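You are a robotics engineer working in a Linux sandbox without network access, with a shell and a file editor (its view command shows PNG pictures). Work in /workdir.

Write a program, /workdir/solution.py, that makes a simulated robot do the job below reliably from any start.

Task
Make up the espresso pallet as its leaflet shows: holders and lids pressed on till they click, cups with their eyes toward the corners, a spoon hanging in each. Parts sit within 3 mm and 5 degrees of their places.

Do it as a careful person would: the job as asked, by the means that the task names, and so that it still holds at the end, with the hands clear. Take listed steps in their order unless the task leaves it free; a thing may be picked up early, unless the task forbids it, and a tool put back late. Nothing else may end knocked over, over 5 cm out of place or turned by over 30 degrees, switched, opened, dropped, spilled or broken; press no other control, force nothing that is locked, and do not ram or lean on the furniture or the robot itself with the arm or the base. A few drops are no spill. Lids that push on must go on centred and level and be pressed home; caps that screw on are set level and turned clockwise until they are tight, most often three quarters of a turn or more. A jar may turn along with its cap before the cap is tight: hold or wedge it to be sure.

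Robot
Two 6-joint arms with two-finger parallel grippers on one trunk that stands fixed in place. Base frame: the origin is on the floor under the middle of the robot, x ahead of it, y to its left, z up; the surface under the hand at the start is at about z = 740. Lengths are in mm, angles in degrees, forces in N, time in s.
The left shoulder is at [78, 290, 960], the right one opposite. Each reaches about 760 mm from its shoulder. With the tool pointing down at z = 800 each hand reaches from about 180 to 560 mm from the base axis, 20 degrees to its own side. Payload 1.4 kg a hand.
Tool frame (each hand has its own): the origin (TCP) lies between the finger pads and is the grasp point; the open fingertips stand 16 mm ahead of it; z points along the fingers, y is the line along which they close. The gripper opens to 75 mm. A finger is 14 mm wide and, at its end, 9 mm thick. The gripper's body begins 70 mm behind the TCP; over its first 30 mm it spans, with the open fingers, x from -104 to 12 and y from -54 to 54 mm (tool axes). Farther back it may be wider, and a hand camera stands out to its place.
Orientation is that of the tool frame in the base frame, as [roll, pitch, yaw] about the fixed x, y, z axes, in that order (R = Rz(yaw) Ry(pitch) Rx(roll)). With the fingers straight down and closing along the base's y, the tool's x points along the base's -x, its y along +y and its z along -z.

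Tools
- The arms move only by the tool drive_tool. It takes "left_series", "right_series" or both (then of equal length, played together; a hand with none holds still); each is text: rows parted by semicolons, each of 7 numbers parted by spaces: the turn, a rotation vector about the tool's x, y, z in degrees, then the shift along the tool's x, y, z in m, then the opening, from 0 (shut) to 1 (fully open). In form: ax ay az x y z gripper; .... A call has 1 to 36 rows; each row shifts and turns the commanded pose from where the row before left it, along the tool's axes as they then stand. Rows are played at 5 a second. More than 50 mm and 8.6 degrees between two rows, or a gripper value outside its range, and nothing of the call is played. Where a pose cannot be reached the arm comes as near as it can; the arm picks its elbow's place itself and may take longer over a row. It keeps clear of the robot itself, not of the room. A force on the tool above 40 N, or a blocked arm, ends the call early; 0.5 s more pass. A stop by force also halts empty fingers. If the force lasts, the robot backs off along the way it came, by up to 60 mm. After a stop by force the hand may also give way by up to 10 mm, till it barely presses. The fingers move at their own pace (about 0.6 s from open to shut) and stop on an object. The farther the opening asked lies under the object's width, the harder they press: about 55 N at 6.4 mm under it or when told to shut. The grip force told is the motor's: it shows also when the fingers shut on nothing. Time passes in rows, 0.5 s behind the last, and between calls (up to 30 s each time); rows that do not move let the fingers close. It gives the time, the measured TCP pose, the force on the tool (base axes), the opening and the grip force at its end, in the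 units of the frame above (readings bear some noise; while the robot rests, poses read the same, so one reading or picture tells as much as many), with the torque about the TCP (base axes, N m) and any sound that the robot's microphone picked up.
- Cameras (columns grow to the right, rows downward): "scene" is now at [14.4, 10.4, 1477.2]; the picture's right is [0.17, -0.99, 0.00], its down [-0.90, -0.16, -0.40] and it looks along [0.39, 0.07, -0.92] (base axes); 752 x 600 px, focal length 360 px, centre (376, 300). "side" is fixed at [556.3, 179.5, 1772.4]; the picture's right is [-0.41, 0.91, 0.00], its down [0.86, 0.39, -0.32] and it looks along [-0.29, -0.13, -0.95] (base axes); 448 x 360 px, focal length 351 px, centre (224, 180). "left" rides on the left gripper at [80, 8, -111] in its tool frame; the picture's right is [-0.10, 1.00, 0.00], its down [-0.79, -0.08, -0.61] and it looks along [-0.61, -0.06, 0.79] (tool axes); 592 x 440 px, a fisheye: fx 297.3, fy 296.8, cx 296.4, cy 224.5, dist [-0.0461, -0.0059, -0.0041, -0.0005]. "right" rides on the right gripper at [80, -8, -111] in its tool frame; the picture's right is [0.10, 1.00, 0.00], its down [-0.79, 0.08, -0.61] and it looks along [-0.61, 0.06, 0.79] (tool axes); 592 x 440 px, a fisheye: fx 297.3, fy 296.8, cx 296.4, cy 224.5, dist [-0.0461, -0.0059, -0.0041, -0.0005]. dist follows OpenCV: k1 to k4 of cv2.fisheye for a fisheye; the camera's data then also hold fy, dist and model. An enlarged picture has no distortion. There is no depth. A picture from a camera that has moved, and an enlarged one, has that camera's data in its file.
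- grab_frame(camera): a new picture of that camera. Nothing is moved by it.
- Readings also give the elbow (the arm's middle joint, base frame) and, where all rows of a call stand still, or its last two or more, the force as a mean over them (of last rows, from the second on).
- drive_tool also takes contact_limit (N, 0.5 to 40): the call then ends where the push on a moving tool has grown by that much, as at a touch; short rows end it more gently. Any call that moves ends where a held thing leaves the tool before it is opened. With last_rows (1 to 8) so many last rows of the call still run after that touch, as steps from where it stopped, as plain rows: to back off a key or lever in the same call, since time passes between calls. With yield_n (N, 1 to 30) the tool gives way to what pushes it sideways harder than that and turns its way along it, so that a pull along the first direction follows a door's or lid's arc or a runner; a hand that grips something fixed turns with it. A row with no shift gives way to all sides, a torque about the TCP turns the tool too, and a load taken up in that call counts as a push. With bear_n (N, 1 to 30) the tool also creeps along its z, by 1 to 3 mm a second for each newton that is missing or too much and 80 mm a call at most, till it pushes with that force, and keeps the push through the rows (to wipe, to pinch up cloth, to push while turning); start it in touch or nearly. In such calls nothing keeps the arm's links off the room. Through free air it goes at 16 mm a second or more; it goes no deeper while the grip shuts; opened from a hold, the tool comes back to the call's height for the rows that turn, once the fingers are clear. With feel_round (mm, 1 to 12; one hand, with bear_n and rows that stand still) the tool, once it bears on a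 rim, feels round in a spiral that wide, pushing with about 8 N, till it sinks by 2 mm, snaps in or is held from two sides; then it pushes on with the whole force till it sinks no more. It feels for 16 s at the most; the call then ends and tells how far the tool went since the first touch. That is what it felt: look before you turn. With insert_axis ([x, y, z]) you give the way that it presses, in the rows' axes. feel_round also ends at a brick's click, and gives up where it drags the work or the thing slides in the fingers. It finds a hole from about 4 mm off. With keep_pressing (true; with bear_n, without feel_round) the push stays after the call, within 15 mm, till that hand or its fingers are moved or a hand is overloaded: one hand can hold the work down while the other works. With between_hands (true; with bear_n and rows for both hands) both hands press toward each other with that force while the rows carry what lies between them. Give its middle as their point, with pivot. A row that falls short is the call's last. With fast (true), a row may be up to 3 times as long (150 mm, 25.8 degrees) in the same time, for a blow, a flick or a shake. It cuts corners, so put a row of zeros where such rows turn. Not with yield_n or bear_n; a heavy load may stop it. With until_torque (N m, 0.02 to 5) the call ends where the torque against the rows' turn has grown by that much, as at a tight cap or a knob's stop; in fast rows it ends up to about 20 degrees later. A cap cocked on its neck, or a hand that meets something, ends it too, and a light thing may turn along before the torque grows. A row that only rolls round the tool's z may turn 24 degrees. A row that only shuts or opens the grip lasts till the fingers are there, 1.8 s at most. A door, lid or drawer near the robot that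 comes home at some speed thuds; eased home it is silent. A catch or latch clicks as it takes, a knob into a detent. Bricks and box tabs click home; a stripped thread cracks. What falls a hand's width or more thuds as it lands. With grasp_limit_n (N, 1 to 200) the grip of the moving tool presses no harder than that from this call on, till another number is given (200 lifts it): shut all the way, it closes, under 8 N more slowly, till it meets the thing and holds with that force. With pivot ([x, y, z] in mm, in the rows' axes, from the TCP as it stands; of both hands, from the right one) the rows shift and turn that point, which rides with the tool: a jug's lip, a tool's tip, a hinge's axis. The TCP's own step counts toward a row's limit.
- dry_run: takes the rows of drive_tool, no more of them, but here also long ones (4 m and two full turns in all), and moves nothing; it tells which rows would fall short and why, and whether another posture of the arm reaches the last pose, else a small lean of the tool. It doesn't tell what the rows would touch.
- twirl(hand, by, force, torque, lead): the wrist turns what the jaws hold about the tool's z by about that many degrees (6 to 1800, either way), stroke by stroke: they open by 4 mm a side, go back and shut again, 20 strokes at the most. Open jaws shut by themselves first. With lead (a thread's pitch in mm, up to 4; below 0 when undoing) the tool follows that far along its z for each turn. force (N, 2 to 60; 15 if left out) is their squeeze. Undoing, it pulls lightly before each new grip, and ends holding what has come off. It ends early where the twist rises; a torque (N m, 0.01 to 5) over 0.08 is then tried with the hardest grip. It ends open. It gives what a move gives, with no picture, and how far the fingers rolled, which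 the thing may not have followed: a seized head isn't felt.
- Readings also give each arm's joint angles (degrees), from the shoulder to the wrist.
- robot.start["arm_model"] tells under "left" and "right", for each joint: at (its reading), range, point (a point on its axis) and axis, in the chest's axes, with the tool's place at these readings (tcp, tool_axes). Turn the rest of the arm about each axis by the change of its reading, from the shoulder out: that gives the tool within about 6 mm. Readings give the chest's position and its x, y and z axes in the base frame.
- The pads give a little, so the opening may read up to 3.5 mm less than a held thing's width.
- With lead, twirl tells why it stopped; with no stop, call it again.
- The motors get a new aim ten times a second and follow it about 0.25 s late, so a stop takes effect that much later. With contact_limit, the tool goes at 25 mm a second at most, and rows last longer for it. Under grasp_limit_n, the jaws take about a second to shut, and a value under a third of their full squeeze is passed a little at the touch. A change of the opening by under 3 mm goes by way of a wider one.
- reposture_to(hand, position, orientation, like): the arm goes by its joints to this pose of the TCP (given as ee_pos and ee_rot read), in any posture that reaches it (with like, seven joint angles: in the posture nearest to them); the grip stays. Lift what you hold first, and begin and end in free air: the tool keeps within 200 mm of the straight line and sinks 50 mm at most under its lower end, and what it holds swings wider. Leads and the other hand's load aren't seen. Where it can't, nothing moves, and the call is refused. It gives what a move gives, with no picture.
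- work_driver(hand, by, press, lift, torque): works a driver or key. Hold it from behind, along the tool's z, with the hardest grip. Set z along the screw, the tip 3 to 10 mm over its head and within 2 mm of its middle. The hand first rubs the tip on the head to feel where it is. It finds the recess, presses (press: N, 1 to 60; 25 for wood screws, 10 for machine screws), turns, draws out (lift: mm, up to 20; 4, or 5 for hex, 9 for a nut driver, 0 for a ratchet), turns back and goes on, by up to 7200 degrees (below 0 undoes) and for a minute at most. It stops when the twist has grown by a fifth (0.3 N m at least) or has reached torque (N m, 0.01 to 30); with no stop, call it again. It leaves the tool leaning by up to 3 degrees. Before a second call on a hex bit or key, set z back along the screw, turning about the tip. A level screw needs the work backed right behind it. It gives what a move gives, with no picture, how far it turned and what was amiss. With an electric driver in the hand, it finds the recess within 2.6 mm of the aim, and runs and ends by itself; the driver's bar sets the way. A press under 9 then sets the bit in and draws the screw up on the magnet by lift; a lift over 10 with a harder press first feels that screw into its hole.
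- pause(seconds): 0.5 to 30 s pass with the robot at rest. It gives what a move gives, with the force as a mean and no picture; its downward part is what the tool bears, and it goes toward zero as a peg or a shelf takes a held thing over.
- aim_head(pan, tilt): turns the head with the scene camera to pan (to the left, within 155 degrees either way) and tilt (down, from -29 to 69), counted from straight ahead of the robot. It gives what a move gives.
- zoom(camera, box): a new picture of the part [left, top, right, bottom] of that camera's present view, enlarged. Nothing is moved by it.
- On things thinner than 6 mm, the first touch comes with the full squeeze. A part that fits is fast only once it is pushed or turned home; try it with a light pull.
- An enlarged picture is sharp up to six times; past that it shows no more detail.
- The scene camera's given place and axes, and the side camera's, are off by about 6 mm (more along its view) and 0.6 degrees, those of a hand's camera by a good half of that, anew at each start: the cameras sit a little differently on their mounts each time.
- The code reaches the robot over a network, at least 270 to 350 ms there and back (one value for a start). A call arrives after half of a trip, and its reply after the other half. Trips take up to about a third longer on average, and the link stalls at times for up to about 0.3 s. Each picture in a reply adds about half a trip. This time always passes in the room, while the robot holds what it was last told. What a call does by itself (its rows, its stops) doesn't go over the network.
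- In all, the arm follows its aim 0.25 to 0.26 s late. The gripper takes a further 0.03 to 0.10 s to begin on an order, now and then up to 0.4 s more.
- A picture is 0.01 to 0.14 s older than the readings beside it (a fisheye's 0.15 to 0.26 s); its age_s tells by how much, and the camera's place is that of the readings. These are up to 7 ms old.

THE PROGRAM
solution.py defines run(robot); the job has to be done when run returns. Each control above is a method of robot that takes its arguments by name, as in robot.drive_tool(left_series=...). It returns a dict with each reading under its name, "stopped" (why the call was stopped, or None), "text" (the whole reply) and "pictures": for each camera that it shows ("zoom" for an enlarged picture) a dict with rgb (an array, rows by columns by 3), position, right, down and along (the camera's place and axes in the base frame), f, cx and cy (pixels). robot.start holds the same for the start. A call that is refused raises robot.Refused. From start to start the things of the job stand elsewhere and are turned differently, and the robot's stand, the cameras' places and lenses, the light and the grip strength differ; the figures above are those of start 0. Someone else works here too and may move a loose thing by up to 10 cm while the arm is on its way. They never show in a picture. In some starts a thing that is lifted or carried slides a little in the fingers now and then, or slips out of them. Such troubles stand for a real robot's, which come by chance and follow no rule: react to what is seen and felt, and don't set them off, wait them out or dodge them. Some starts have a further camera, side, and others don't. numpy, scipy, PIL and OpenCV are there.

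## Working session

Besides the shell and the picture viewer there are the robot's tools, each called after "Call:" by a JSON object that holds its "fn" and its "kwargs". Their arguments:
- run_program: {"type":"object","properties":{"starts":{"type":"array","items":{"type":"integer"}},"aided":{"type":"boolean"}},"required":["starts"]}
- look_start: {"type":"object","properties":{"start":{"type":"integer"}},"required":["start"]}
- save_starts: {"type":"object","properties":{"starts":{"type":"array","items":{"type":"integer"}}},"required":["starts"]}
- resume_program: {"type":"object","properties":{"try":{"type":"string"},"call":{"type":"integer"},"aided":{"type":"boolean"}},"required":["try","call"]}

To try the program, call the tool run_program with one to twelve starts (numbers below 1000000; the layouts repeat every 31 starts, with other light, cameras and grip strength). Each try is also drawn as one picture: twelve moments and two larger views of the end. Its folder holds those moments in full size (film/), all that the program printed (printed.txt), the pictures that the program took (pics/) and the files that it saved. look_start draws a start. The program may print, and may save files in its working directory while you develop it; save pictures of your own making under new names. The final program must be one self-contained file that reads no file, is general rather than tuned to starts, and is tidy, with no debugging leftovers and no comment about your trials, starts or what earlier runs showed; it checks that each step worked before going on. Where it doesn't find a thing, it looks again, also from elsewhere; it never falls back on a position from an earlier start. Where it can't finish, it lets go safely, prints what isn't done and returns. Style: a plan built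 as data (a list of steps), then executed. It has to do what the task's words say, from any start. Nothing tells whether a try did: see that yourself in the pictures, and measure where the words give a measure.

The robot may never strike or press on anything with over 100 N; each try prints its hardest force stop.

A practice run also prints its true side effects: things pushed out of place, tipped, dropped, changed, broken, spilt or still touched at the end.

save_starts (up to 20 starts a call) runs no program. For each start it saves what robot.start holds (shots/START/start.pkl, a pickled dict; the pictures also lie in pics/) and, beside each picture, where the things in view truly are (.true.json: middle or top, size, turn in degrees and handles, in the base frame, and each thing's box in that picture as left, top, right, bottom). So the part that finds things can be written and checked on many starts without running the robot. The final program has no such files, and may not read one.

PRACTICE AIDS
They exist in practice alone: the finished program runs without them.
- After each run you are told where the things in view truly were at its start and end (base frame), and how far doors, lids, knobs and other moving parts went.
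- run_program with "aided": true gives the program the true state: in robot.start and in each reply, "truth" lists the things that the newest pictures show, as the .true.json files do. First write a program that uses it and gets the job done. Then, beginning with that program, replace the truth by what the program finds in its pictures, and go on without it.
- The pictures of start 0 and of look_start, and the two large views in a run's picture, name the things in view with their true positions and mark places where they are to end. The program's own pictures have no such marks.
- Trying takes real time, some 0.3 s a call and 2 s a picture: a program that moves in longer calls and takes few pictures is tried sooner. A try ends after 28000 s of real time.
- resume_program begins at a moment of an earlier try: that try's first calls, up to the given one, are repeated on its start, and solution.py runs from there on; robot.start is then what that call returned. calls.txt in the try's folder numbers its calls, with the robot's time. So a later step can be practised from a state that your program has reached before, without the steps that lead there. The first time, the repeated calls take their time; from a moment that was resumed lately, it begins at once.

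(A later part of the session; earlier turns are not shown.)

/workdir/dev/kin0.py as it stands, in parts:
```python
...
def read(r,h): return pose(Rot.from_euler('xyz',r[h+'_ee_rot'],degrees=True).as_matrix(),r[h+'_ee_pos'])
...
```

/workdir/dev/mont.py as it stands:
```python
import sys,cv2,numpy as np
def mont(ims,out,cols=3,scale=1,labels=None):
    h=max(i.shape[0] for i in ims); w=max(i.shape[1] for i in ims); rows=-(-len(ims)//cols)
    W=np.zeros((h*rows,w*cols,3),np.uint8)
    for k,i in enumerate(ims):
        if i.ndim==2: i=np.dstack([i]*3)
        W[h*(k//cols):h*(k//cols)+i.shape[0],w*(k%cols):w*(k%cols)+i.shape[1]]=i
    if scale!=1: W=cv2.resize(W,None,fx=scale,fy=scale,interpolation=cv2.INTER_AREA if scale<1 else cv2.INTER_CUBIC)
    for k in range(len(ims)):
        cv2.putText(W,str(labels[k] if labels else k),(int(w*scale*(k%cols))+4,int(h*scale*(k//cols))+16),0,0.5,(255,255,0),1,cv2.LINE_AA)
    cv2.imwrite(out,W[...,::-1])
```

```bash
cd /workdir && cat src/i_run.py dev/hooks.py dev/t_plan.py dev/build.py dev/show.py
```

```text
# ---------------------------------------------------------------- the job

SEATS = {HOLDER: turn(2, 45), CUP: shift(z=HOLDER_FLOOR),       # in a corner's frame
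         LID: shift(z=LID_SEAT), SPOON: EYE @ shift(z=HANG)}    # in the cup's
LIMITS = {HOLDER: (3, 3, 5, 5), CUP: (3, 2.5, 2.5, 3.5), LID: (3, 3, 5, 5),
          SPOON: (4.5, 4, 30, 12)}                              # aside, up, turned, tilted
TRIES = 9


@dataclass
class Step:
    """See to it that this corner of the plate has its part of this kind, sitting as it should."""
    kind: Kind
    corner: np.ndarray              # at the stud, x toward the corner; in the plate's frame
    where: str
    fault: str = 'is not in place'

    def __str__(self):
        return f'the {self.kind.name} at the {self.where} corner'


def make_plan(bench, planner):
    """The leaflet's steps, corner by corner, and a last check of each corner.

    The eye that is easiest to reach gets its spoon last, so that the others may pass through it.
    """
    plate = bench.plate.pose
    corners = sorted((standing(i * STUD, j * STUD, 0, bearing([i, j])) for i, j in SIGNS),
                     key=lambda corner: (plate @ corner)[0, 3])
    names = ('first', 'second', 'third', 'fourth')
    plan = [Step(kind, corner, name) for kind in SEATS for corner, name in zip(corners, names)]
    built = bench.board + bulk_of(part for part in bench.parts if part.kind not in SEATS)
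    for corner in corners:
        built += moved(CUP.bulk + moved(LID.bulk, SEATS[LID]), plate @ corner @ SEATS[CUP])
    spoons = sorted(plan[-4:], key=lambda step: -planner.hardship(
        bench.all_of(SPOON), plate @ step.corner @ SEATS[CUP] @ SEATS[SPOON], built))
    return plan[:-4] + spoons + spoons[::-1]


class Job:
    """Carries out the steps, and copes with what goes wrong in them."""

    def __init__(self, robot):
        self.bench = Bench(robot)
        self.hands = Hands(robot, self.bench)
        self.arms, self.eyes, self.planner = self.hands.arms, self.hands.eyes, self.hands.planner

    def prepare(self):
        """Finds the things, and learns how far the arms' readings are off."""
        bench = self.bench
        for arm in self.arms:
            self.hands.park(arm)
        bench.search(bench.head)
        if bench.plate.lost:
            self.find_lost()
        for arm in self.arms:
            self.hands.calibrate(arm)
        bench.board = moved(BOARD, shift(*np.mean([arm.errors[6:9] for arm in self.arms], 0)))
        bench.learn_table()
        self.find_lost()

    def find_lost(self):
        """Looks for what is lost: with the head, and then with each hand from several places."""
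        bench = self.bench
        for (x, y), arm in itertools.product(((0, 0), (330, 40), (330, 260), (470, 40), (450, 300), (260, 170)),
                                             self.arms):
            if any(part.lost for part in bench.things if part.kind is not LEAFLET):
                if x:
                    self.hands.travel(arm, arm.pose_of(arm.nearest(hand_pose((x, y * arm.side, 970)))))
                    bench.search(arm, arm.hiders())
                bench.search(bench.head, self.hands.limbs())
        if bench.plate.lost:
            raise Trouble('the plate is not to be seen')

    def recover(self):
        """Frees the hands, and finds what has fallen or been moved."""
        for arm in sorted(self.arms, key=lambda a: a.load is None):
            self.hands.empty(arm)
        self.bench.level()
        self.bench.call_roll(self.bench.head, self.hands.limbs())
        self.find_lost()

    def part_at(self, kind, corner):
        plate = self.bench.plate
        return next((part for part in self.bench.all_of(kind)
                     if part.root is plate and apart(part.pose, plate.pose @ corner) < 50), None)

    def place_for(self, step):
        """What the step's part is to sit on, and where on that."""
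        if step.kind in (HOLDER, CUP):
            return self.bench.plate, step.corner @ SEATS[step.kind]
        cup = self.part_at(CUP, step.corner)
        if cup is None:
            raise Trouble('its cup is not in place')
        return cup, SEATS[step.kind]

    def look_over(self, part, aside=0):
        """Brings the nearer hand that can go there high over the part. Returns its arm."""
        for arm in sorted(self.arms, key=lambda a: apart(a.pose, part.pose)):
            view = self.planner.lookout(arm, part, arm.heading + aside)
            if view is not None:
                self.hands.travel(arm, view)
                return arm
        raise Trouble(f'no hand can look over the {part.kind.name}')

    def inspect(self, part, seat):
        """Looks at a part in its place. Returns what is wrong with it, or None."""
        kind = part.kind
        if not any(self.eyes.sight(self.look_over(part, aside), part, 14, afresh=True)
                   for aside in (0, 90, -90)) and not part.fast:
            part.rest(levelled(part.pose, TABLE), None)
            part.lost = True
            raise Trouble(f'the {kind.name} is not in its place')
        miss = inv(seat) @ part.offset
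        misses = (norm(miss[:2, 3]), abs(miss[2, 3]), abs(wrap(yaw_of(miss), kind.period)), tilt_of(miss))
        if kind in (HOLDER, LID) and not part.fast:
            return 'has not clicked'
        fault = next((f'is {word} by {value:.1f} {measure}' for word, measure, value, limit in zip(
            ('aside', 'too high or low', 'turned', 'tilted'), ('mm', 'mm', 'degrees', 'degrees'),
            misses, LIMITS[kind]) if value > limit), None)
        if part.fast:
            part.offset = seat @ turn(2, yaw_of(miss))
        elif kind is CUP and not fault:
            part.offset = seat @ levelled(miss, 0)
        return fault

    def choose(self, parts, base, seat):
        """The best next move that the robot's own body is not in the way of."""
        for _ in range(12):
            move = self.planner.next_move(parts, base, seat) if parts else None
            blocked = [(move.arm, tool, np.inf) for tool in (move.tools() if move else ())
                       if move.arm.body_room(tool) < 25 and not move.arm.reaches(tool)]
            if not blocked:
                return move
            self.planner.shunned += blocked
        return None

    def bring(self, step, wary):
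        """Makes the next move toward the step's end. If `wary`, first checks that all is where it was."""
        bench, kind, (base, seat) = self.bench, step.kind, self.place_for(step)
        there = self.part_at(kind, step.corner)
        free = [part for part in bench.all_of(kind) if not part.wanted]
        move = self.choose([there] if there else free, base, seat)
        if move is None and kind is SPOON:
            move = self.choose(bench.all_of(kind), base, seat)
        if move is None:
            raise Trouble(f'no {kind.name} can be brought there')
        arm, part, tools = move.arm, move.part, move.tools()
        view = self.planner.lookout(arm, part, heading_of(tools[0]))
        try:
            if view is not None:
                arm.opening = opening_for(kind)
                self.hands.travel(arm, view)
                if wary and not (bench.call_roll(arm, arm.hiders())
                                 and bench.call_roll(bench.head, self.hands.limbs())):
                    raise Trouble('something has been moved')
                before = part.pose
                self.eyes.sight(arm, part, 14, afresh=part.base is None)
                if abs(yaw_of(inv(before) @ part.pose)) > 8:
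                    return
            part.wanted = False
            self.hands.pick(move)
            self.hands.set_down(move)
        except Trouble:
            self.planner.shunned.append((arm, tools[arm.load is not None], 2.5))
            raise

    def carry_out(self, step):
        troubled = False
        for attempt in range(TRIES):
            try:
                if troubled:
                    self.recover()
                troubled = False
                self.bench.level()
                part = self.part_at(step.kind, step.corner)
                step.fault = self.inspect(part, self.place_for(step)[1]) if part else 'is not in place'
                if part and (part.fast or not step.fault):
                    part.wanted = True
                    return
                self.bench.level()
                self.bring(step, wary=attempt < 3)
            except Trouble as trouble:
                print(f'Trouble with {step}: {trouble}.')
                troubled = True
        raise Trouble(f'{step} could not be done')

    def finish(self):
        """Lets go of whatever is held, and takes the hands away."""
        for arm in sorted(self.arms, key=lambda a: a.load is None):
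            try:
                self.hands.empty(arm)
            except Trouble as trouble:
                print(f'The {arm.name} arm could not be taken away: {trouble}.')


def run(robot):
    job, plan = Job(robot), []
    try:
        job.prepare()
        plan = make_plan(job.bench, job.planner)
        for step in plan:
            job.carry_out(step)
    except Trouble as trouble:
        print(f'Stopped: {trouble}.')
    job.finish()
    faults = dict.fromkeys(f'{step} {step.fault}' for step in plan if step.fault) if plan else ['all of it']
    print('Not done: ' + '; '.join(faults) + '.' if faults else 'The pallet is made up.')
# ---- development hooks
import pickle,time,os,traceback,builtins
np.set_printoptions(precision=1,suppress=True,linewidth=250)
LOGF=open('log.txt','w'); CALL=[0]; LAST={}; TRUTH=[[]]
def log(*a): builtins.print(f"[{CALL[0]}]",*[re.sub(r'\[ +','[',re.sub(r' +',' ',str(x))) for x in a],file=LOGF,flush=True)
def print(*a): log('!!',*a); builtins.print(f'[{CALL[0]}]',*[str(x)[:170] for x in a])
class Spy:
    def __init__(s,r): s.r=r; s.start=r.start; s.Refused=r.Refused
    def __getattr__(s,n):
        f=getattr(s.r,n)
        def g(**k):
            r=f(**k); CALL[0]+=1
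            if 't' in r: LAST.update(r)
            if 'truth' in r and r.get('pictures'): TRUTH[0]=r['truth']
            odd=[l[:130] for l in r['text'].split('\n') if not re.match(r'(t|left_\w+( \w+)?|right_\w+( \w+)?|chest \w+|head pan, tilt):|\w+ joints allow|stopped in',l)]
            opts={a:b for a,b in k.items() if 'series' not in a}
            h='left' if 'left_series' in k else 'right'
            if n=='drive_tool' and (odd or opts or r['stopped'] or abs(r[h+'_ft_force'][2])>6):
                log('  drive',opts or '','F',r[h+'_ft_force'],'z',r[h+'_ee_pos'][2],'w',r[h+'_grip_width'],re.sub(r'\(\w+ hand\): ','',(r['stopped'] or '')[11:160]).split('changed by as much')[0],odd or '')
            elif 'heard' in r['text']: log('  heard',n,re.findall('heard.*',r['text']))
            if n=='dry_run': log('  dry',r['text'][:90])
            return r
        return g
FITS=[]
_fit=Picture.fit
def _f(s,model,guess,*a,**k):
    f=_fit(s,model,guess,*a,**k); FITS.append(f); return f
Picture.fit=_f
def rel(a,b):
    t=to_twist(b@inv(a)); t[:3]=b[:3,3]-a[:3,3]; return t
def wrap_method(cls,name,fmt,nf=3):
    f=getattr(cls,name)
    def g(s,*a,**k):
        n=len(FITS); pre=fmt(s,a,k,None,True); r='EXC'
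        try: r=f(s,*a,**k)
        finally:
            t=fmt(s,a,k,r,pre)
            if t: log(name,t,' '.join(f'{x.score:.2f}/{x.matched}' for x in FITS[n:][-nf:]) if nf else '')
        return r
    setattr(cls,name,g)
SEEN=[]
def _snap(s,arm,name,pre,post):
    SEEN.append((CALL[0],arm.name,name,arm.pose,arm.width,arm.mount(arm.errors),pre,post.copy(),[(p.kind.name,p.pose.copy()) for p in s.bench.parts],TRUTH[0]))
def _sight(s,a,k,r,pre):
    if pre is True: return a[1].pose.copy()
    _snap(s,a[0],a[1].kind.name,pre,a[1].pose)
    return f'{a[1].kind.name} {r} {a[1].pose[:3,3]} y{yaw_of(a[1].pose):.1f} t{tilt_of(a[1].pose):.1f} d{rel(pre,a[1].pose)[[0,1,2,5]]}'
wrap_method(Eyes,'refit',_sight)
def _load(s,a,k,r,pre):
    L=a[0].load
    if pre is True: return L.pose.copy(),L.offset.copy()
    _snap(s,a[0],'load '+L.kind.name,pre[0],L.pose)
    d=rel(pre[1],L.offset)
    return f'{L.kind.name} {r or ""} w{a[0].width} t{tilt_of(L.pose):.1f} d{d}'+(' SLID' if norm(d[:3])>2.5 or norm(d[3:])>3.5 else '')
wrap_method(Eyes,'sight_load',_load,4)
wrap_method(Hands,'calibrate',lambda s,a,k,r,pre: 0 if pre is True else f'{len(a[0].views)} e {a[0].errors} m {a[0].mount_shift}',0)
wrap_method(Arm,'settle',lambda s,a,k,r,pre: CALL[0] if pre is True else norm(rel(a[0],s.pose)[:3])>(a[1] if len(a)>1 else 1) and f'n{CALL[0]-pre} miss {rel(a[0],s.pose)}',0)
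def _foot(m): return shift(z=-SPOON_TIP) if m.part.kind is SPOON else SAME
wrap_method(Hands,'lower',lambda s,a,k,r,pre: 0 if pre is True else f'{to_twist(inv(a[0].goal@_foot(a[0]))@a[0].part.pose@_foot(a[0]))}',0)
wrap_method(Hands,'line_up',lambda s,a,k,r,pre: CALL[0] if pre is True else f'n{CALL[0]-pre} {a[1]} {to_twist(inv(a[0].goal@_foot(a[0]))@a[0].part.pose@_foot(a[0]))}',0)
wrap_method(Job,'choose',lambda s,a,k,r,pre: 0 if pre is True else (f'==== {r.arm.name} {r.part.kind.name} {r.part.pose[:2,3]} h{r.heading} p{r.pitch} -> {r.goal[:3,3]} base {r.base and r.base.kind.name} drop {r.drop} cost {r.cost:.1f} t{LAST.get("t")} cpu{time.process_time():.0f}' if r and r!='EXC' else '==== None'),0)
wrap_method(Bench,'call_roll',lambda s,a,k,r,pre: 0 if pre is True else r is not True and f'{type(a[0]).__name__} lost {[(p.kind.name,p.pose[:2,3].round()) for p in s.things if p.lost]}')
wrap_method(Bench,'search_for',lambda s,a,k,r,pre: list(a[0]) if pre is True else f'{type(a[1]).__name__} {pre[0].kind.name} {[(p.pose[:2,3].round(),round(yaw_of(p.pose))) if not p.lost else None for p in pre]}'.replace('array',''),0)
def _insp(s,a,k,r,pre):
    if pre is True: return 0
    p=a[0]; return f'>>>> {p.kind.name} {r} {to_twist(inv(a[1])@p.offset)} fast {p.fast} truth '+str([(t['centre'],t['yaw'],t['tilt']) for t in TRUTH[0] if t['name'].endswith(p.kind.name) and norm(np.array(t['centre'][:2])-p.pose[:2,3])<40])
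wrap_method(Job,'inspect',_insp,0)
def dump(): pickle.dump(SEEN,open('seen.pkl','wb'))
KINDS={k.name:k for k in (HOLDER,CUP,LID,SPOON,RACK,PLATE,LEAFLET)}
class _P(pickle.Pickler):
    def persistent_id(s,o):
        if isinstance(o,Kind): return ('kind',o.name)
        if isinstance(o,Spy): return ('robot',0)
        if isinstance(o,type) and globals().get(o.__name__) is o: return ('class',o.__name__)
def save(J):
    with open(f'ck{CALL[0]}.pkl','wb') as f:
        for x in [a.lens for a in J.arms]+[J.bench.head.lens]: x.image=x.image[:2,:2]; x.grains={}; x.blanked=False
        _P(f).dump(J)
def load(path,robot):
    class U(pickle.Unpickler):
        def persistent_load(s,p): return KINDS[p[1]] if p[0]=='kind' else robot if p[0]=='robot' else globals()[p[1]]
    CALL[0]=int(re.findall(r'ck(\d+)',path)[0])
    return U(open(path,'rb')).load()
_carry=Job.carry_out; _plan=make_plan; _run=run; _Job=Job; _finish=Job.finish
def _c(s,step):
    save(s); log('#### checkpoint',s.index,step); _carry(s,step); s.index+=1
Job.carry_out=_c
def make_plan(bench,planner):
    J=JOB[0]
    if not hasattr(J,'plan'): J.plan=_plan(bench,planner); J.index=0
    return J.plan[J.index:]
JOB=[]
def _fin(s):
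    _finish(s); s.bench.head.look(s.bench.plate.middle+[0,0,50],130); log('END t',LAST.get('t'),'cpu',time.process_time())
Job.finish=_fin
def _init(s,robot,_i=Job.__init__):
    JOB.append(s)
    if CK: s.__dict__.update(load(CK,robot).__dict__); s.prepare=None; del s.prepare; Job.prepare=lambda s:None
    else: _i(s,robot)
Job.__init__=_init
def run(robot):
    try: _run(Spy(robot))
    except Exception: print(traceback.format_exc()[-160:]); log(traceback.format_exc()[-900:])
    dump()
CK=os.path.exists('/workdir/dev/CK') and open('/workdir/dev/CK').read().strip()
exec(open('/workdir/dev/lib.py').read())
for n in map(int,sys.argv[1:]):
    F=Mosaic(n); J=Job(F); B=J.bench; Pn=J.planner; L=pickle.load(open(f'/workdir/mosaic/{n}.pkl','rb'))
    t=[t for t in truth(n) if 'plate' in t['name']][0]['centre']; d=shift(*(np.array(t[:2])-L[0][1][:2,3]))
    for nm,p in L:
        if nm!='spoon': next(q for q in B.things if q.lost and q.kind.name==nm).rest(d@p,None)
    B.learn_table()
    for a in J.arms: a.read=hand_pose((260,470*a.side,1000),20*a.side); a.reaches=lambda t:True
    t0=time.process_time(); plan=make_plan(B,Pn); out=f'{n}'; last=None
    for st in plan[:16]:
        kind=st.kind
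        if kind is not last: out+=f' {time.process_time()-t0:.0f}s\n  {kind.name}:'; t0=time.process_time(); last=kind
        for _ in range(3):
            base,off=J.place_for(st); m=J.choose([p for p in B.all_of(kind) if not p.wanted],base,off)
            if not m: out+=' NONE'; break
            a=m.arm; out+=f' {a.name[0]}{m.heading}/{m.pitch}'+(f'/{m.drop}' if m.drop else '')+f'({m.cost:.0f})'
            try:
                a.opening=a.width=opening_for(kind); T=raised(m.part.pose@m.grasp,HOVER); v=Pn.lookout(a,m.part,heading_of(T))
                if v is None: out+='!V'
                else: Pn.way(a,v); a.read=v
                Pn.way(a,T); a.read=raised(m.part.pose@m.grasp,LIFTS[kind]); m.part.rest(raised(m.part.pose,LIFTS[kind]),a); a.load=m.part; a.opening=a.width=kind.width
                T=raised(m.goal,LIFTS[kind])@m.grasp; Pn.way(a,T); a.read=T; J.hands.check_room(m)
            except Trouble as e: out+='!'+str(e)[:12]
            a.load=None; m.part.rest(m.goal,m.base)
            v=Pn.lookout(a,m.part,a.heading)
            if v is None: out+='!v'
            if J.part_at(kind,st.corner): m.part.wanted=True; out+=';'; break
    print(out,f'{time.process_time()-t0:.0f}s')
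import sys,glob
src=''.join(open(f).read() for f in sorted(glob.glob('/workdir/src/[a-z]_*.py')))
for f in sys.argv[1:]: src+='\n'+open(f).read()
open('/workdir/solution.py','w').write(src.rstrip('\n')+'\n')
exec(open('/workdir/dev/ov.py').read())
mont([overlay(sys.argv[1],int(c)) for c in sys.argv[2:]],'/tmp/m.png',3,0.85,sys.argv[2:])
```

```bash
cd /workdir && rm -f dev/CK && python3 dev/build.py dev/hooks.py && python3 -c "import ast;ast.parse(open('solution.py').read())" && cat dev/ov.py dev/lib.py
```

```text
exec(open('/workdir/dev/lib.py').read())
K={k.name:k for k in (HOLDER,CUP,LID,SPOON,RACK,PLATE,LEAFLET)}
@functools.cache
def run_pics(run):
    calls=[l.split() for l in open(f'/workdir/runs/{run}/calls.txt') if l.split() and l.split()[0].isdigit()]
    pc=[int(c[0]) for c in calls if c[3] in('zoom','grab_frame')]
    fs=sorted(glob.glob(f'/workdir/runs/{run}/pics/*.png'),key=lambda f:int(f.split('/')[-1].split('_')[0]))
    fs=[f for f in fs if not f.split('/')[-1].startswith('000')]
    return dict(zip(pc[::-1],fs[::-1]))
@functools.cache
def seen(run): return {s[0]:s for s in pickle.load(open(f'/workdir/runs/{run}/seen.pkl','rb'))}
def pic_of(run,call):
    s=seen(run)[call]; P=loadpic(run_pics(run)[call]); P.pose=s[3]@s[5]; return P,s
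def overlay(run,call,up=1):
    P,s=pic_of(run,call); k=K[s[2].split()[-1]]; H=moved(hand_model(s[4]),s[3])
    m=k.whole
    if k is PLATE: m=[q for nm,p in s[8] if abs(apply(inv(s[7]),p[:3,3])[:2]).max()<90 for q in moved(K[nm].whole,inv(s[7])@p)]
    return draw(P,m,s[7],H,up)
def bundle(make,p0,views,fixed=(),doubt=(20,20,20,3,3,3),widths=(1.5,1.,.7,.5,.4),sig=1.5):
    names=[k for k in p0 if k not in fixed]; p=dict(p0); poses=[v[1] for v in views]
    mk=lambda p:[make(p,*v[2:]) for v in views] if len(views[0])>2 else [make(p)]*len(views)
    dbs=doubt if np.ndim(doubt)==2 else [doubt]*len(views)
    for w in widths:
        ms=mk(p); E=[]
        for i,v in enumerate(views):
            P=v[0]; m=ms[i]; H_=getattr(P,'hid',()); poses[i]=P.fit(m,poses[i],dbs[i],H_,reach=w*2).pose
            o=P.outline(m,poses[i],H_); px,n=P.normals(poses[i],*o[:3]); s=P.scale_at(poses[i][:3,3]); g,c=P.edges(px,n,o[3],max(2,w*s)); k=c>.2
            E.append((px[k]+n[k]*g[k,None],n[k],c[k],px[k],s,o[0][k]))
        from scipy.spatial import cKDTree
        def resid(m,i,pose):
            P=views[i][0]; eye=apply(inv(pose),P.pose[:3,3]); A=[];N=[]
            for solid,at in m:
                if solid.cue:
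                    st=solid.step; solid.step=.15; a,t=solid.outline(apply(inv(at),eye)); solid.step=st
                    a=apply(at,a); A.append(a); N.append(t@at[:3,:3].T)
            A=np.vstack(A);N=np.vstack(N); k=cKDTree(A).query(E[i][5])[1]
            px=P.project(apply(pose,A[k])); n=unit(P.project(apply(pose,A[k]+.2*N[k]))-px)[:,::-1]*[1,-1]; n*=np.sign(np.sum(n*E[i][1],1))[:,None]
            return np.sum((px-E[i][0])*n,1)*np.sqrt(E[i][2])/E[i][4]
        r0=[resid(ms[i],i,poses[i]) for i in range(len(views))]; off=np.r_[0,np.cumsum([len(r) for r in r0])]; r=np.concatenate(r0)
        J=np.zeros((len(r),len(names)+6*len(views)))
        for j,k in enumerate(names):
            mm=mk({**p,k:p[k]+.05}); J[:,j]=((np.concatenate([resid(mm[i],i,poses[i]) for i in range(len(views))])-r)/.05).clip(-3,3)
        for i in range(len(views)):
            for j in range(6): J[off[i]:off[i+1],len(names)+6*i+j]=(resid(ms[i],i,poses[i]@from_twist(np.eye(6)[j]*.02))-r0[i])/.02
        x=np.zeros(J.shape[1]); pr=np.r_[[1/sig**2]*len(names),1/np.square(dbs).ravel()]; d0=np.r_[[p[k]-p0[k] for k in names],np.zeros(6*len(views))]
        for it in range(8):
            W=1/(1+((r+J@x)/(w/2.5))**2)**2/.15**2; H=J.T*W@J+np.diag(pr); x=np.linalg.solve(H,-J.T*W@r-pr*d0)
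        for j,k in enumerate(names): p[k]+=x[j]
        for i in range(len(views)): poses[i]=poses[i]@from_twist(x[len(names)+6*i:][:6])
    sd=np.sqrt(np.diag(inv(H)))
    print(' '.join(f'{k}={p[k]:.2f}({sd[j]:.2f})' for j,k in enumerate(names)),'med res',np.median(abs(r+J@x)).round(3))
    return p,poses
def view(run,call,but=()):
    P,s=pic_of(run,call); P.hid=moved(hand_model(s[4]+2*(s[4]<60)),s[3]); return P,s[7]
def view_in(run,call):
    P,s=pic_of(run,call); P.hid=moved(hand_model(s[4]+2*(s[4]<60)),s[3])+[q for nm,p in s[8] if nm!='leaflet' and not(nm==s[2].split()[-1] and norm(p[:3,3]-s[7][:3,3])<12) for q in moved(K[nm].bulk,p)]+BOARD; return P,s[7]
import sys,pickle,glob,json,time; sys.path.insert(0,'/workdir/dev')
from mont import mont
for _f in sorted(glob.glob('/workdir/src/[a-z]_*.py')): exec(compile(open(_f).read(),_f,'exec'))
np.set_printoptions(precision=2,suppress=True,linewidth=170)
def draw(P,model,pose,hiders=(),up=1,im=None,col=(255,0,0),rad=14):
    if im is None: im=cv2.resize(P.image.clip(0,255).astype(np.uint8),None,fx=up,fy=up,interpolation=cv2.INTER_CUBIC)
    pts=P.outline(model,pose,hiders)[0]
    for q in P.project(apply(pose,pts)): cv2.circle(im,tuple(int(round(((v+.5)*up-.5)*16)) for v in q),rad,col,-1,cv2.LINE_AA,4)
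    return im
def crop(P,im,X,size,up=1,out=440,flip=True):
    c=(P.project(np.array(X,float))+.5)*up; w=size*P.scale_at(np.array(X,float))*up/2
    M=np.array([[out/2/w,0,out/2-c[0]*out/2/w],[0,out/2/w,out/2-c[1]*out/2/w]]); im=cv2.warpAffine(im,M,(out,out),flags=cv2.INTER_LINEAR)
    return im[::-1,::-1] if flip else im
class Fake:
    def __init__(s,n): s.start=pickle.load(open(f'/workdir/shots/{n}/start.pkl','rb'))
def truth(n):
    seen={}
    for f in glob.glob(f'/workdir/shots/{n}/pics/*.true.json'):
        for t in json.load(open(f))['things']: seen[(t['name'],tuple(t['centre']))]=t
    return list(seen.values())
def loadpic(f):
    p=json.load(open(f.replace('.png','.json'))); p['rgb']=cv2.imread(f)[...,::-1].copy(); return Picture(p)
class Mosaic:
    def __init__(s,n):
        s.start=pickle.load(open(f'/workdir/shots/{n}/start.pkl','rb')); s.S=json.load(open(f'/workdir/mosaic/{n}.json')); s.M=cv2.imread(f'/workdir/mosaic/{n}.jpg')[...,::-1].copy(); s.im=cv2.imread(f'/workdir/mosaic/{n}_scene.png')[...,::-1].copy(); s.calls=0
    def grab_frame(s,camera): s.calls+=1; return {'pictures':{'scene':dict(s.S,rgb=s.im)}}
    def zoom(s,camera,box):
        s.calls+=1; l,t,r,b=box; k=min(752/(r-l),600/(b-t)); cx=376+k*(s.S['cx']-(l+r)/2); cy=300+k*(s.S['cy']-(t+b)/2); q=k/6
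        A=np.array([[q,0,cx-.5-q*(6*s.S['cx']-.5)],[0,q,cy-.5-q*(6*s.S['cy']-.5)]])
        M=s.M if q>0.7 else cv2.GaussianBlur(s.M,(0,0),0.35/q)
        return {'pictures':{'zoom':dict(s.S,f=s.S['f']*k,cx=cx,cy=cy,rgb=cv2.warpAffine(M,A,(752,600)))}}
```

Call:
{"fn": "run_program", "kwargs": {"starts": [3,9], "aided": true}}

```text
start 3: the program ran to its end; ended at 3347 s after 1883 calls; force stops 0; side effects: none; picture: runs/014_start3/film.png
truly, at the start (base frame, mm): pallet plate middle [315.0, 110.0, 756.0], turned -90.0 degrees; espresso cup middle [263.0, 245.0, 779.0], turned 165.0 degrees; mocha spoon middle [533.0, -30.0, 789.0], turned 176.0 degrees; espresso cup middle [304.0, 362.0, 779.0], turned -9.0 degrees; mocha spoon middle [530.0, -68.0, 789.0], turned 176.0 degrees; espresso cup middle [408.0, 294.0, 779.0], turned 168.0 degrees; mocha spoon middle [527.0, -106.0, 789.0], turned 176.0 degrees; espresso cup middle [398.0, 381.0, 779.0], turned -91.0 degrees; mocha spoon middle [524.0, -144.0, 789.0], turned 176.0 degrees; cup holder middle [243.0, -69.0, 752.0], turned -173.0 degrees; espresso lid middle [525.0, 354.0, 748.0], turned -102.0 degrees; cup holder middle [401.0, -42.0, 752.0], turned -113.0 degrees; espresso lid middle [526.0, 263.0, 748.0], turned -147.0 degrees; cup holder middle [443.0, -238.0, 752.0], turned 17.0 degrees; espresso lid middle [518.0, 173.0, 748.0], turned -81.0 degrees; cup holder middle [305.0, -176.0, 752.0], turned -8.0 degrees
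truly, at the end (base frame, mm): pallet plate middle [314.0, 108.0, 756.0], turned -90.0 degrees; espresso cup middle [364.0, 155.0, 811.0], turned 44.0 degrees; mocha spoon middle [307.0, -64.0, 741.0], turned 179.0 degrees; espresso cup middle [328.0, -19.0, 766.0], turned -136.0 degrees; mocha spoon middle [513.0, 210.0, 743.0], turned -4.0 degrees; espresso cup middle [266.0, 156.0, 811.0], turned 135.0 degrees; mocha spoon middle [480.0, -54.0, 749.0], turned 172.0 degrees; espresso cup middle [315.0, 76.0, 813.0], turned -21.0 degrees; mocha spoon middle [283.0, -57.0, 755.0], turned -135.0 degrees; cup holder middle [356.0, 65.0, 780.0], turned 90.0 degrees; espresso lid middle [272.0, 151.0, 847.0], turned 135.0 degrees; cup holder middle [271.0, 151.0, 780.0], turned 180.0 degrees; espresso lid middle [326.0, 107.0, 795.0], turned -22.0 degrees; cup holder middle [270.0, 65.0, 781.0], turned 88.0 degrees; espresso lid middle [307.0, -40.0, 788.0], turned -135.0 degrees; cup holder middle [357.0, 151.0, 780.0], turned 0.0 degrees
[616] Trouble with the spoon at the fourth corner: the spoon does not lie in the fingers as it should.
[871] Trouble with the spoon at the fourth corner: the spoon does not lie in the fingers as it should.
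[1148] Trouble with the spoon at the fourth corner: the spoon does not lie in the fingers as it should.
[1357] Trouble with the spoon at the fourth corner: the left arm was stopped: out of reach.
[1772] Trouble with the spoon at the fourth corner: the spoon does not lie in the fingers as it should.
[1814] Trouble with the spoon at the fourth corner: no spoon can be brought there.
[1846] Trouble with the spoon at the fourth corner: no spoon can be brought there.
[1878] Trouble with the spoon at the fourth corner: no spoon can be brought there.
[1878] Stopped: the spoon at the fourth corner could not be done.
[1883] Not done: the spoon at the fourth corner is not in place; the spoon at the first corner is not in place; the spoon at the third corner is not in place; the spoon at the s

start 9: the program ran to its end; ended at 4480 s after 1318 calls; force stops 0; side effects: none; picture: runs/014_start9/film.png
truly, at the start (base frame, mm): pallet plate middle [295.0, 103.0, 756.0], turned -95.0 degrees; espresso cup middle [260.0, 273.0, 779.0], turned -178.0 degrees; mocha spoon middle [482.0, -42.0, 789.0], turned 179.0 degrees; espresso cup middle [293.0, 356.0, 779.0], turned 34.0 degrees; mocha spoon middle [481.0, -80.0, 789.0], turned 179.0 degrees; espresso cup middle [365.0, 252.0, 779.0], turned 173.0 degrees; mocha spoon middle [481.0, -118.0, 789.0], turned 179.0 degrees; espresso cup middle [427.0, 364.0, 779.0], turned -52.0 degrees; mocha spoon middle [480.0, -156.0, 789.0], turned 179.0 degrees; cup holder middle [540.0, -232.0, 752.0], turned -180.0 degrees; espresso lid middle [565.0, 362.0, 748.0], turned 152.0 degrees; cup holder middle [272.0, -142.0, 752.0], turned 42.0 degrees; espresso lid middle [485.0, 261.0, 748.0], turned 50.0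 degrees; cup holder middle [280.0, -46.0, 752.0], turned 143.0 degrees; espresso lid middle [541.0, 160.0, 748.0], turned -133.0 degrees; cup holder middle [376.0, -191.0, 752.0], turned 83.0 degrees
truly, at the end (base frame, mm): pallet plate middle [295.0, 103.0, 756.0], turned -95.0 degrees; espresso cup middle [438.0, 83.0, 765.0], turned 79.0 degrees; mocha spoon middle [323.0, -60.0, 789.0], turned -104.0 degrees; espresso cup middle [304.0, 92.0, 809.0], turned -36.0 degrees; mocha spoon middle [357.0, -70.0, 790.0], turned -104.0 degrees; espresso cup middle [192.0, -127.0, 759.0], turned -101.0 degrees; mocha spoon middle [395.0, -79.0, 789.0], turned -104.0 degrees; espresso cup middle [210.0, 219.0, 789.0], turned -58.0 degrees; mocha spoon middle [247.0, -55.0, 743.0], turned -35.0 degrees; cup holder middle [342.0, 142.0, 780.0], turned -95.0 degrees; espresso lid middle [472.0, 68.0, 770.0], turned 79.0 degrees; cup holder middle [334.0, 56.0, 780.0], turned 85.0 degrees; espresso lid middle [158.0, -114.0, 765.0], turned -101.0 degrees; cup holder middle [256.0, 149.0, 780.0], turned 85.0 degrees; espresso lid middle [314.0, 128.0, 808.0], turned -36.0 degrees; cup holder middle [248.0, 64.0, 780.0], turned 175.0 degrees
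[836] Trouble with the spoon at the second corner: the spoon does not go home.
[876] Trouble with the spoon at the second corner: the plate is not where it was.
[959] Trouble with the spoon at the second corner: the plate is not to be seen.
[1032] Trouble with the spoon at the second corner: the plate is not to be seen.
[1107] Trouble with the spoon at the second corner: the plate is not to be seen.
[1181] Trouble with the spoon at the second corner: the plate is not to be seen.
[1237] Trouble with the spoon at the second corner: the rack is not where it was.
[1276] Trouble with the spoon at the second corner: the rack is not where it was.
[1314] Trouble with the spoon at the second corner: the rack is not where it was.
[1314] Stopped: the spoon at the second corner could not be done.
[1318] Not done: the spoon at the second corner is not in place; the spoon at the fourth corner is not in place; the spoon at the third corner is not in place; the spoon at the
```

View /workdir/runs/014_start3/film.png

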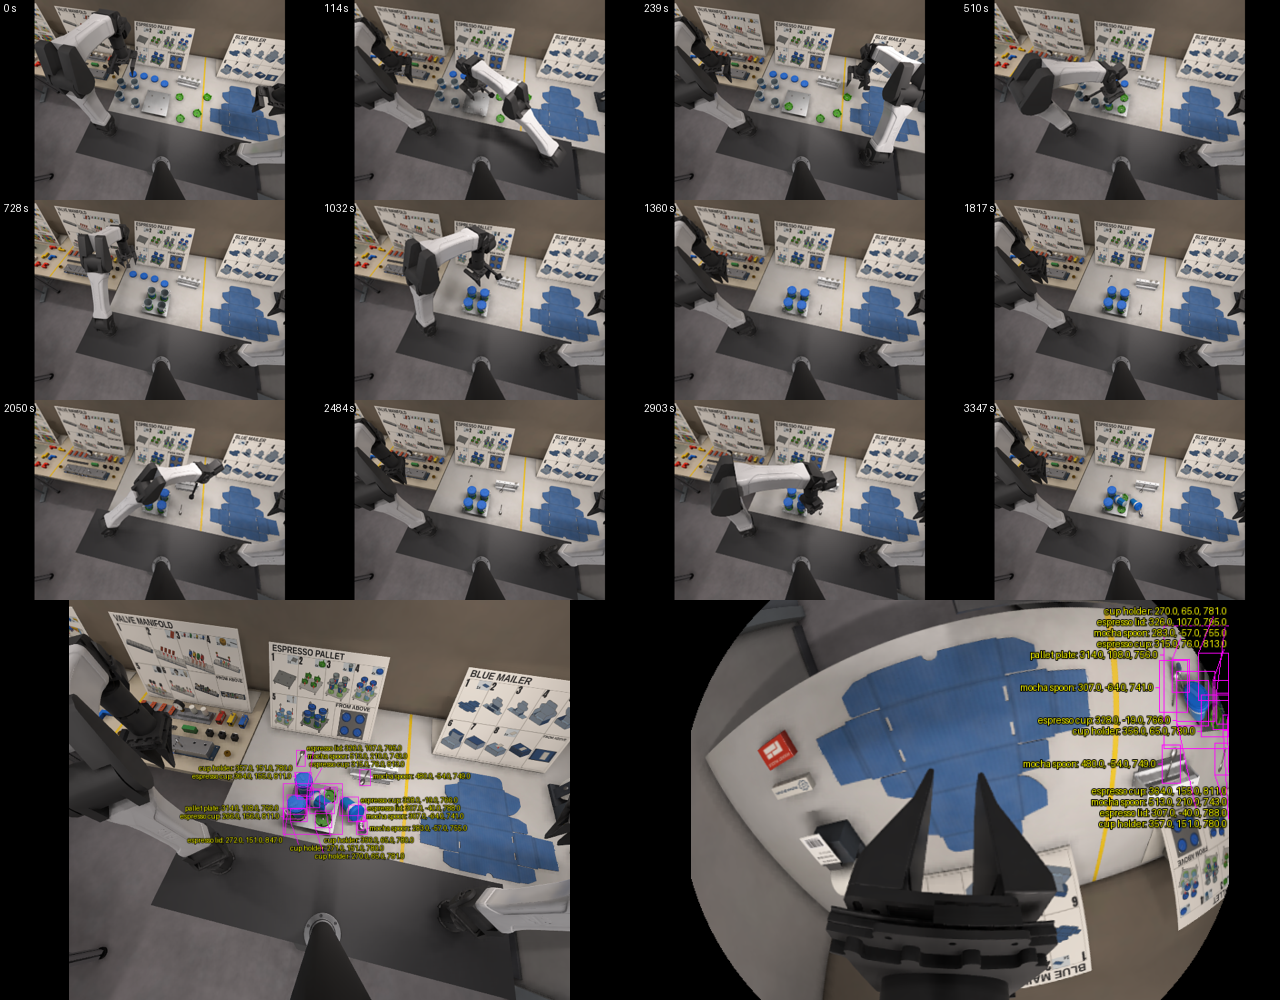

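```bash
cd /workdir && grep -E '====|>>>>|!!|SLID|####' runs/014_start3/log.txt | cut -c1-230 | head -70
```

```text
[48] #### checkpoint 0 the holder at the first corner
[48] choose ==== left holder [414.1 -45.7] h75 p0 -> [284.1 148.9 767. ] base plate drop 0 cost 2.6 t148.8 cpu53 
[86] inspect >>>> holder None [0. 0. 0. 0. 0. 90.] fast True truth [([272.0, 153.0, 780.0], -180.0, 0)] 
[86] #### checkpoint 1 the holder at the second corner
[86] choose ==== right holder [456.2 -242. ] h345 p8 -> [283.7 63.4 767. ] base plate drop 0 cost 2.5 t223.7 cpu65 
[135] inspect >>>> holder None [0. 0. 0. 0. 0. 179.9] fast True truth [([270.0, 65.0, 780.0], 90.0, 0)] 
[135] #### checkpoint 2 the holder at the third corner
[135] choose ==== left holder [317.1 -179.3] h60 p0 -> [369.6 152. 767. ] base plate drop 0 cost 3.3 t302.7 cpu75 
[182] inspect >>>> holder None [0. 0. 0. 0. 0. -90.] fast True truth [([356.0, 151.0, 780.0], 0.0, 0)] 
[182] #### checkpoint 3 the holder at the fourth corner
[182] choose ==== right holder [255.5 -73.1] h45 p-8 -> [367.4 61.8 767. ] base plate drop 0 cost 3.4 t385.9 cpu84 
[229] inspect >>>> holder None [0. 0. 0. 0. 0. -90.1] fast True truth [([356.0, 65.0, 780.0], 90.0, 0)] 
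[229] #### checkpoint 4 the cup at the first corner
[229] choose ==== left cup [428.2 288.2] h180 p8 -> [283.3 146.9 772. ] base plate drop 0 cost 2.3 t466.1 cpu95 
[257] inspect >>>> cup None [-0. -0. 0. 0. 0. 0.3] fast False truth [([265.0, 157.0, 811.0], 135.0, 0)] 
[257] #### checkpoint 5 the cup at the second corner
[257] choose ==== left cup [409.6 385.3] h150 p8 -> [282.1 60.3 772. ] base plate drop 0 cost 2.3 t522.4 cpu103 
[290] inspect >>>> cup None [0.2 -0.7 0. 0. 0. 0. ] fast False truth [([264.0, 60.0, 811.0], -135.0, 0)] 
[290] #### checkpoint 6 the cup at the third corner
[290] choose ==== left cup [282.6 238.1] h225 p0 -> [367.2 144.9 772. ] base plate drop 0 cost 2.6 t581.7 cpu114 
[334] inspect >>>> cup None [-1. 0. 0. 0. 0. -0.1] fast False truth [([362.0, 155.0, 811.0], 45.0, 0)] 
[334] #### checkpoint 7 the cup at the fourth corner
[334] choose ==== left cup [307.8 358.4] h15 p8 -> [368. 58.9 772. ] base plate drop 0 cost 5.4 t655.2 cpu128 
[360] inspect >>>> cup None [1.3 0. 0. 0. 0. -0.6] fast False truth [([363.0, 58.0, 811.0], -46.0, 0)] 
[360] #### checkpoint 8 the lid at the first corner
[360] choose ==== left lid [539.1 351.2] h135 p8 -> [281.7 146.7 839.5] base cup drop 0 cost 2.8 t715.7 cpu140 
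[376] sight_load lid w58.0 t1.6 d[-2.8 0. -1.6 -0.1 -0.6 -0.3] SLID 1.00/85 1.00/85 1.00/71 1.00/154
[415] inspect >>>> lid None [0. 0. 0. 0. 0. -0.] fast True truth [([272.0, 150.0, 847.0], 135.0, 0)] 
[415] #### checkpoint 9 the lid at the second corner
[415] choose ==== left lid [539.9 259.7] h120 p8 -> [281.6 59.8 839.5] base cup drop 0 cost 2.8 t800.5 cpu158 
[461] inspect >>>> lid None [0. 0. 0. 0. 0. -0.] fast True truth [([271.0, 66.0, 847.0], -136.0, 0)] 
[461] #### checkpoint 10 the lid at the third corner
[461] choose ==== left lid [503.2 84.5] h240 p8 -> [367.3 146.1 839.5] base cup drop 0 cost 2.9 t873.9 cpu172 
[519] inspect >>>> lid None [0. 0. 0. 0. 0. -1.1] fast True truth [] 
[519] #### checkpoint 11 the lid at the fourth corner
[519] choose ==== left lid [531.6 170. ] h45 p8 -> [369.4 58.5 839.5] base cup drop 0 cost 2.9 t966.3 cpu187 
[561] inspect >>>> lid None [0. 0. 0. 0. 0. 1.3] fast True truth [([358.0, 64.0, 847.0], -45.0, 0)] 
[561] #### checkpoint 12 the spoon at the fourth corner
[561] choose ==== left spoon [547.7 -34.2] h0 p38 -> [393. 31.6 849.1] base cup drop 9 cost 6.8 t1032.7 cpu196 
[589] sight_load spoon w17.1 t3.8 d[-0.2 -0. 0.4 -0.1 3.5 0.1] SLID 0.90/95 0.96/105 0.96/105
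[616] !! Trouble with the spoon at the fourth corner: the spoon does not lie in the fingers as it should.
[832] choose ==== left spoon [540.2 -75.6] h0 p45 -> [396. 30.2 849.7] base cup drop 16 cost 7.8 t1479.0 cpu233 
[857] sight_load spoon w16.8 t3.0 d[0.3 0.4 0.2 -2.6 0.8 2.6] SLID 0.83/90 0.79/83 0.92/99
[871] !! Trouble with the spoon at the fourth corner: the spoon does not lie in the fingers as it should.
[1107] choose ==== left spoon [524.3 -105.4] h0 p45 -> [395.9 30.3 849.7] base cup drop 16 cost 8.6 t1930.3 cpu270 
[1128] sight_load spoon w16.4 t16.9 d[-2.2 -0.2 1.2 2.5 16.4 -3. ] SLID 0.35/37 0.63/71 0.76/84
[1133] sight_load spoon w16.8 t12.7 d[0.1 0.2 0.3 -0.3 -12.3 -1.2] SLID 0.76/85 0.94/102 0.93/101
[1148] !! Trouble with the spoon at the fourth corner: the spoon does not lie in the fingers as it should.
[1357] !! Trouble with the spoon at the fourth corner: the left arm was stopped: out of reach.
[1485] sight_load spoon w16.1 t3.2 d[0. -0.2 0. -0.3 3.9 0.5] SLID 0.91/98 0.97/105 0.97/106
[1562] choose ==== right spoon [513.6 -141.4] h0 p16 -> [255.7 31.9 849.4] base cup drop 1 cost 5.4 t2597.9 cpu335 
[1615] choose ==== left spoon [257.9 40.4] h180 p8 -> [397.4 38. 849.9] base cup drop 1 cost 5.1 t2678.3 cpu350 
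[1772] !! Trouble with the spoon at the fourth corner: the spoon does not lie in the fingers as it should.
[1777] sight_load spoon w16.8 t6.7 d[-0.9 -1.6 -1.5 0.7 -6.9 0. ] SLID 0.18/14 0.49/36 0.48/35
[1814] choose ==== None 
[1814] choose ==== None 
[1814] !! Trouble with the spoon at the fourth corner: no spoon can be brought there.
[1846] choose ==== None 
[1846] choose ==== None 
[1846] !! Trouble with the spoon at the fourth corner: no spoon can be brought there.
[1878] choose ==== None 
[1878] choose ==== None 
[1878] !! Trouble with the spoon at the fourth corner: no spoon can be brought there.
[1878] !! Stopped: the spoon at the fourth corner could not be done.
[1883] !! Not done: the spoon at the fourth corner is not in place; the spoon at the first corner is not in place; the spoon at the third corner is not in place; the spoon at the second corner is not in place.
```

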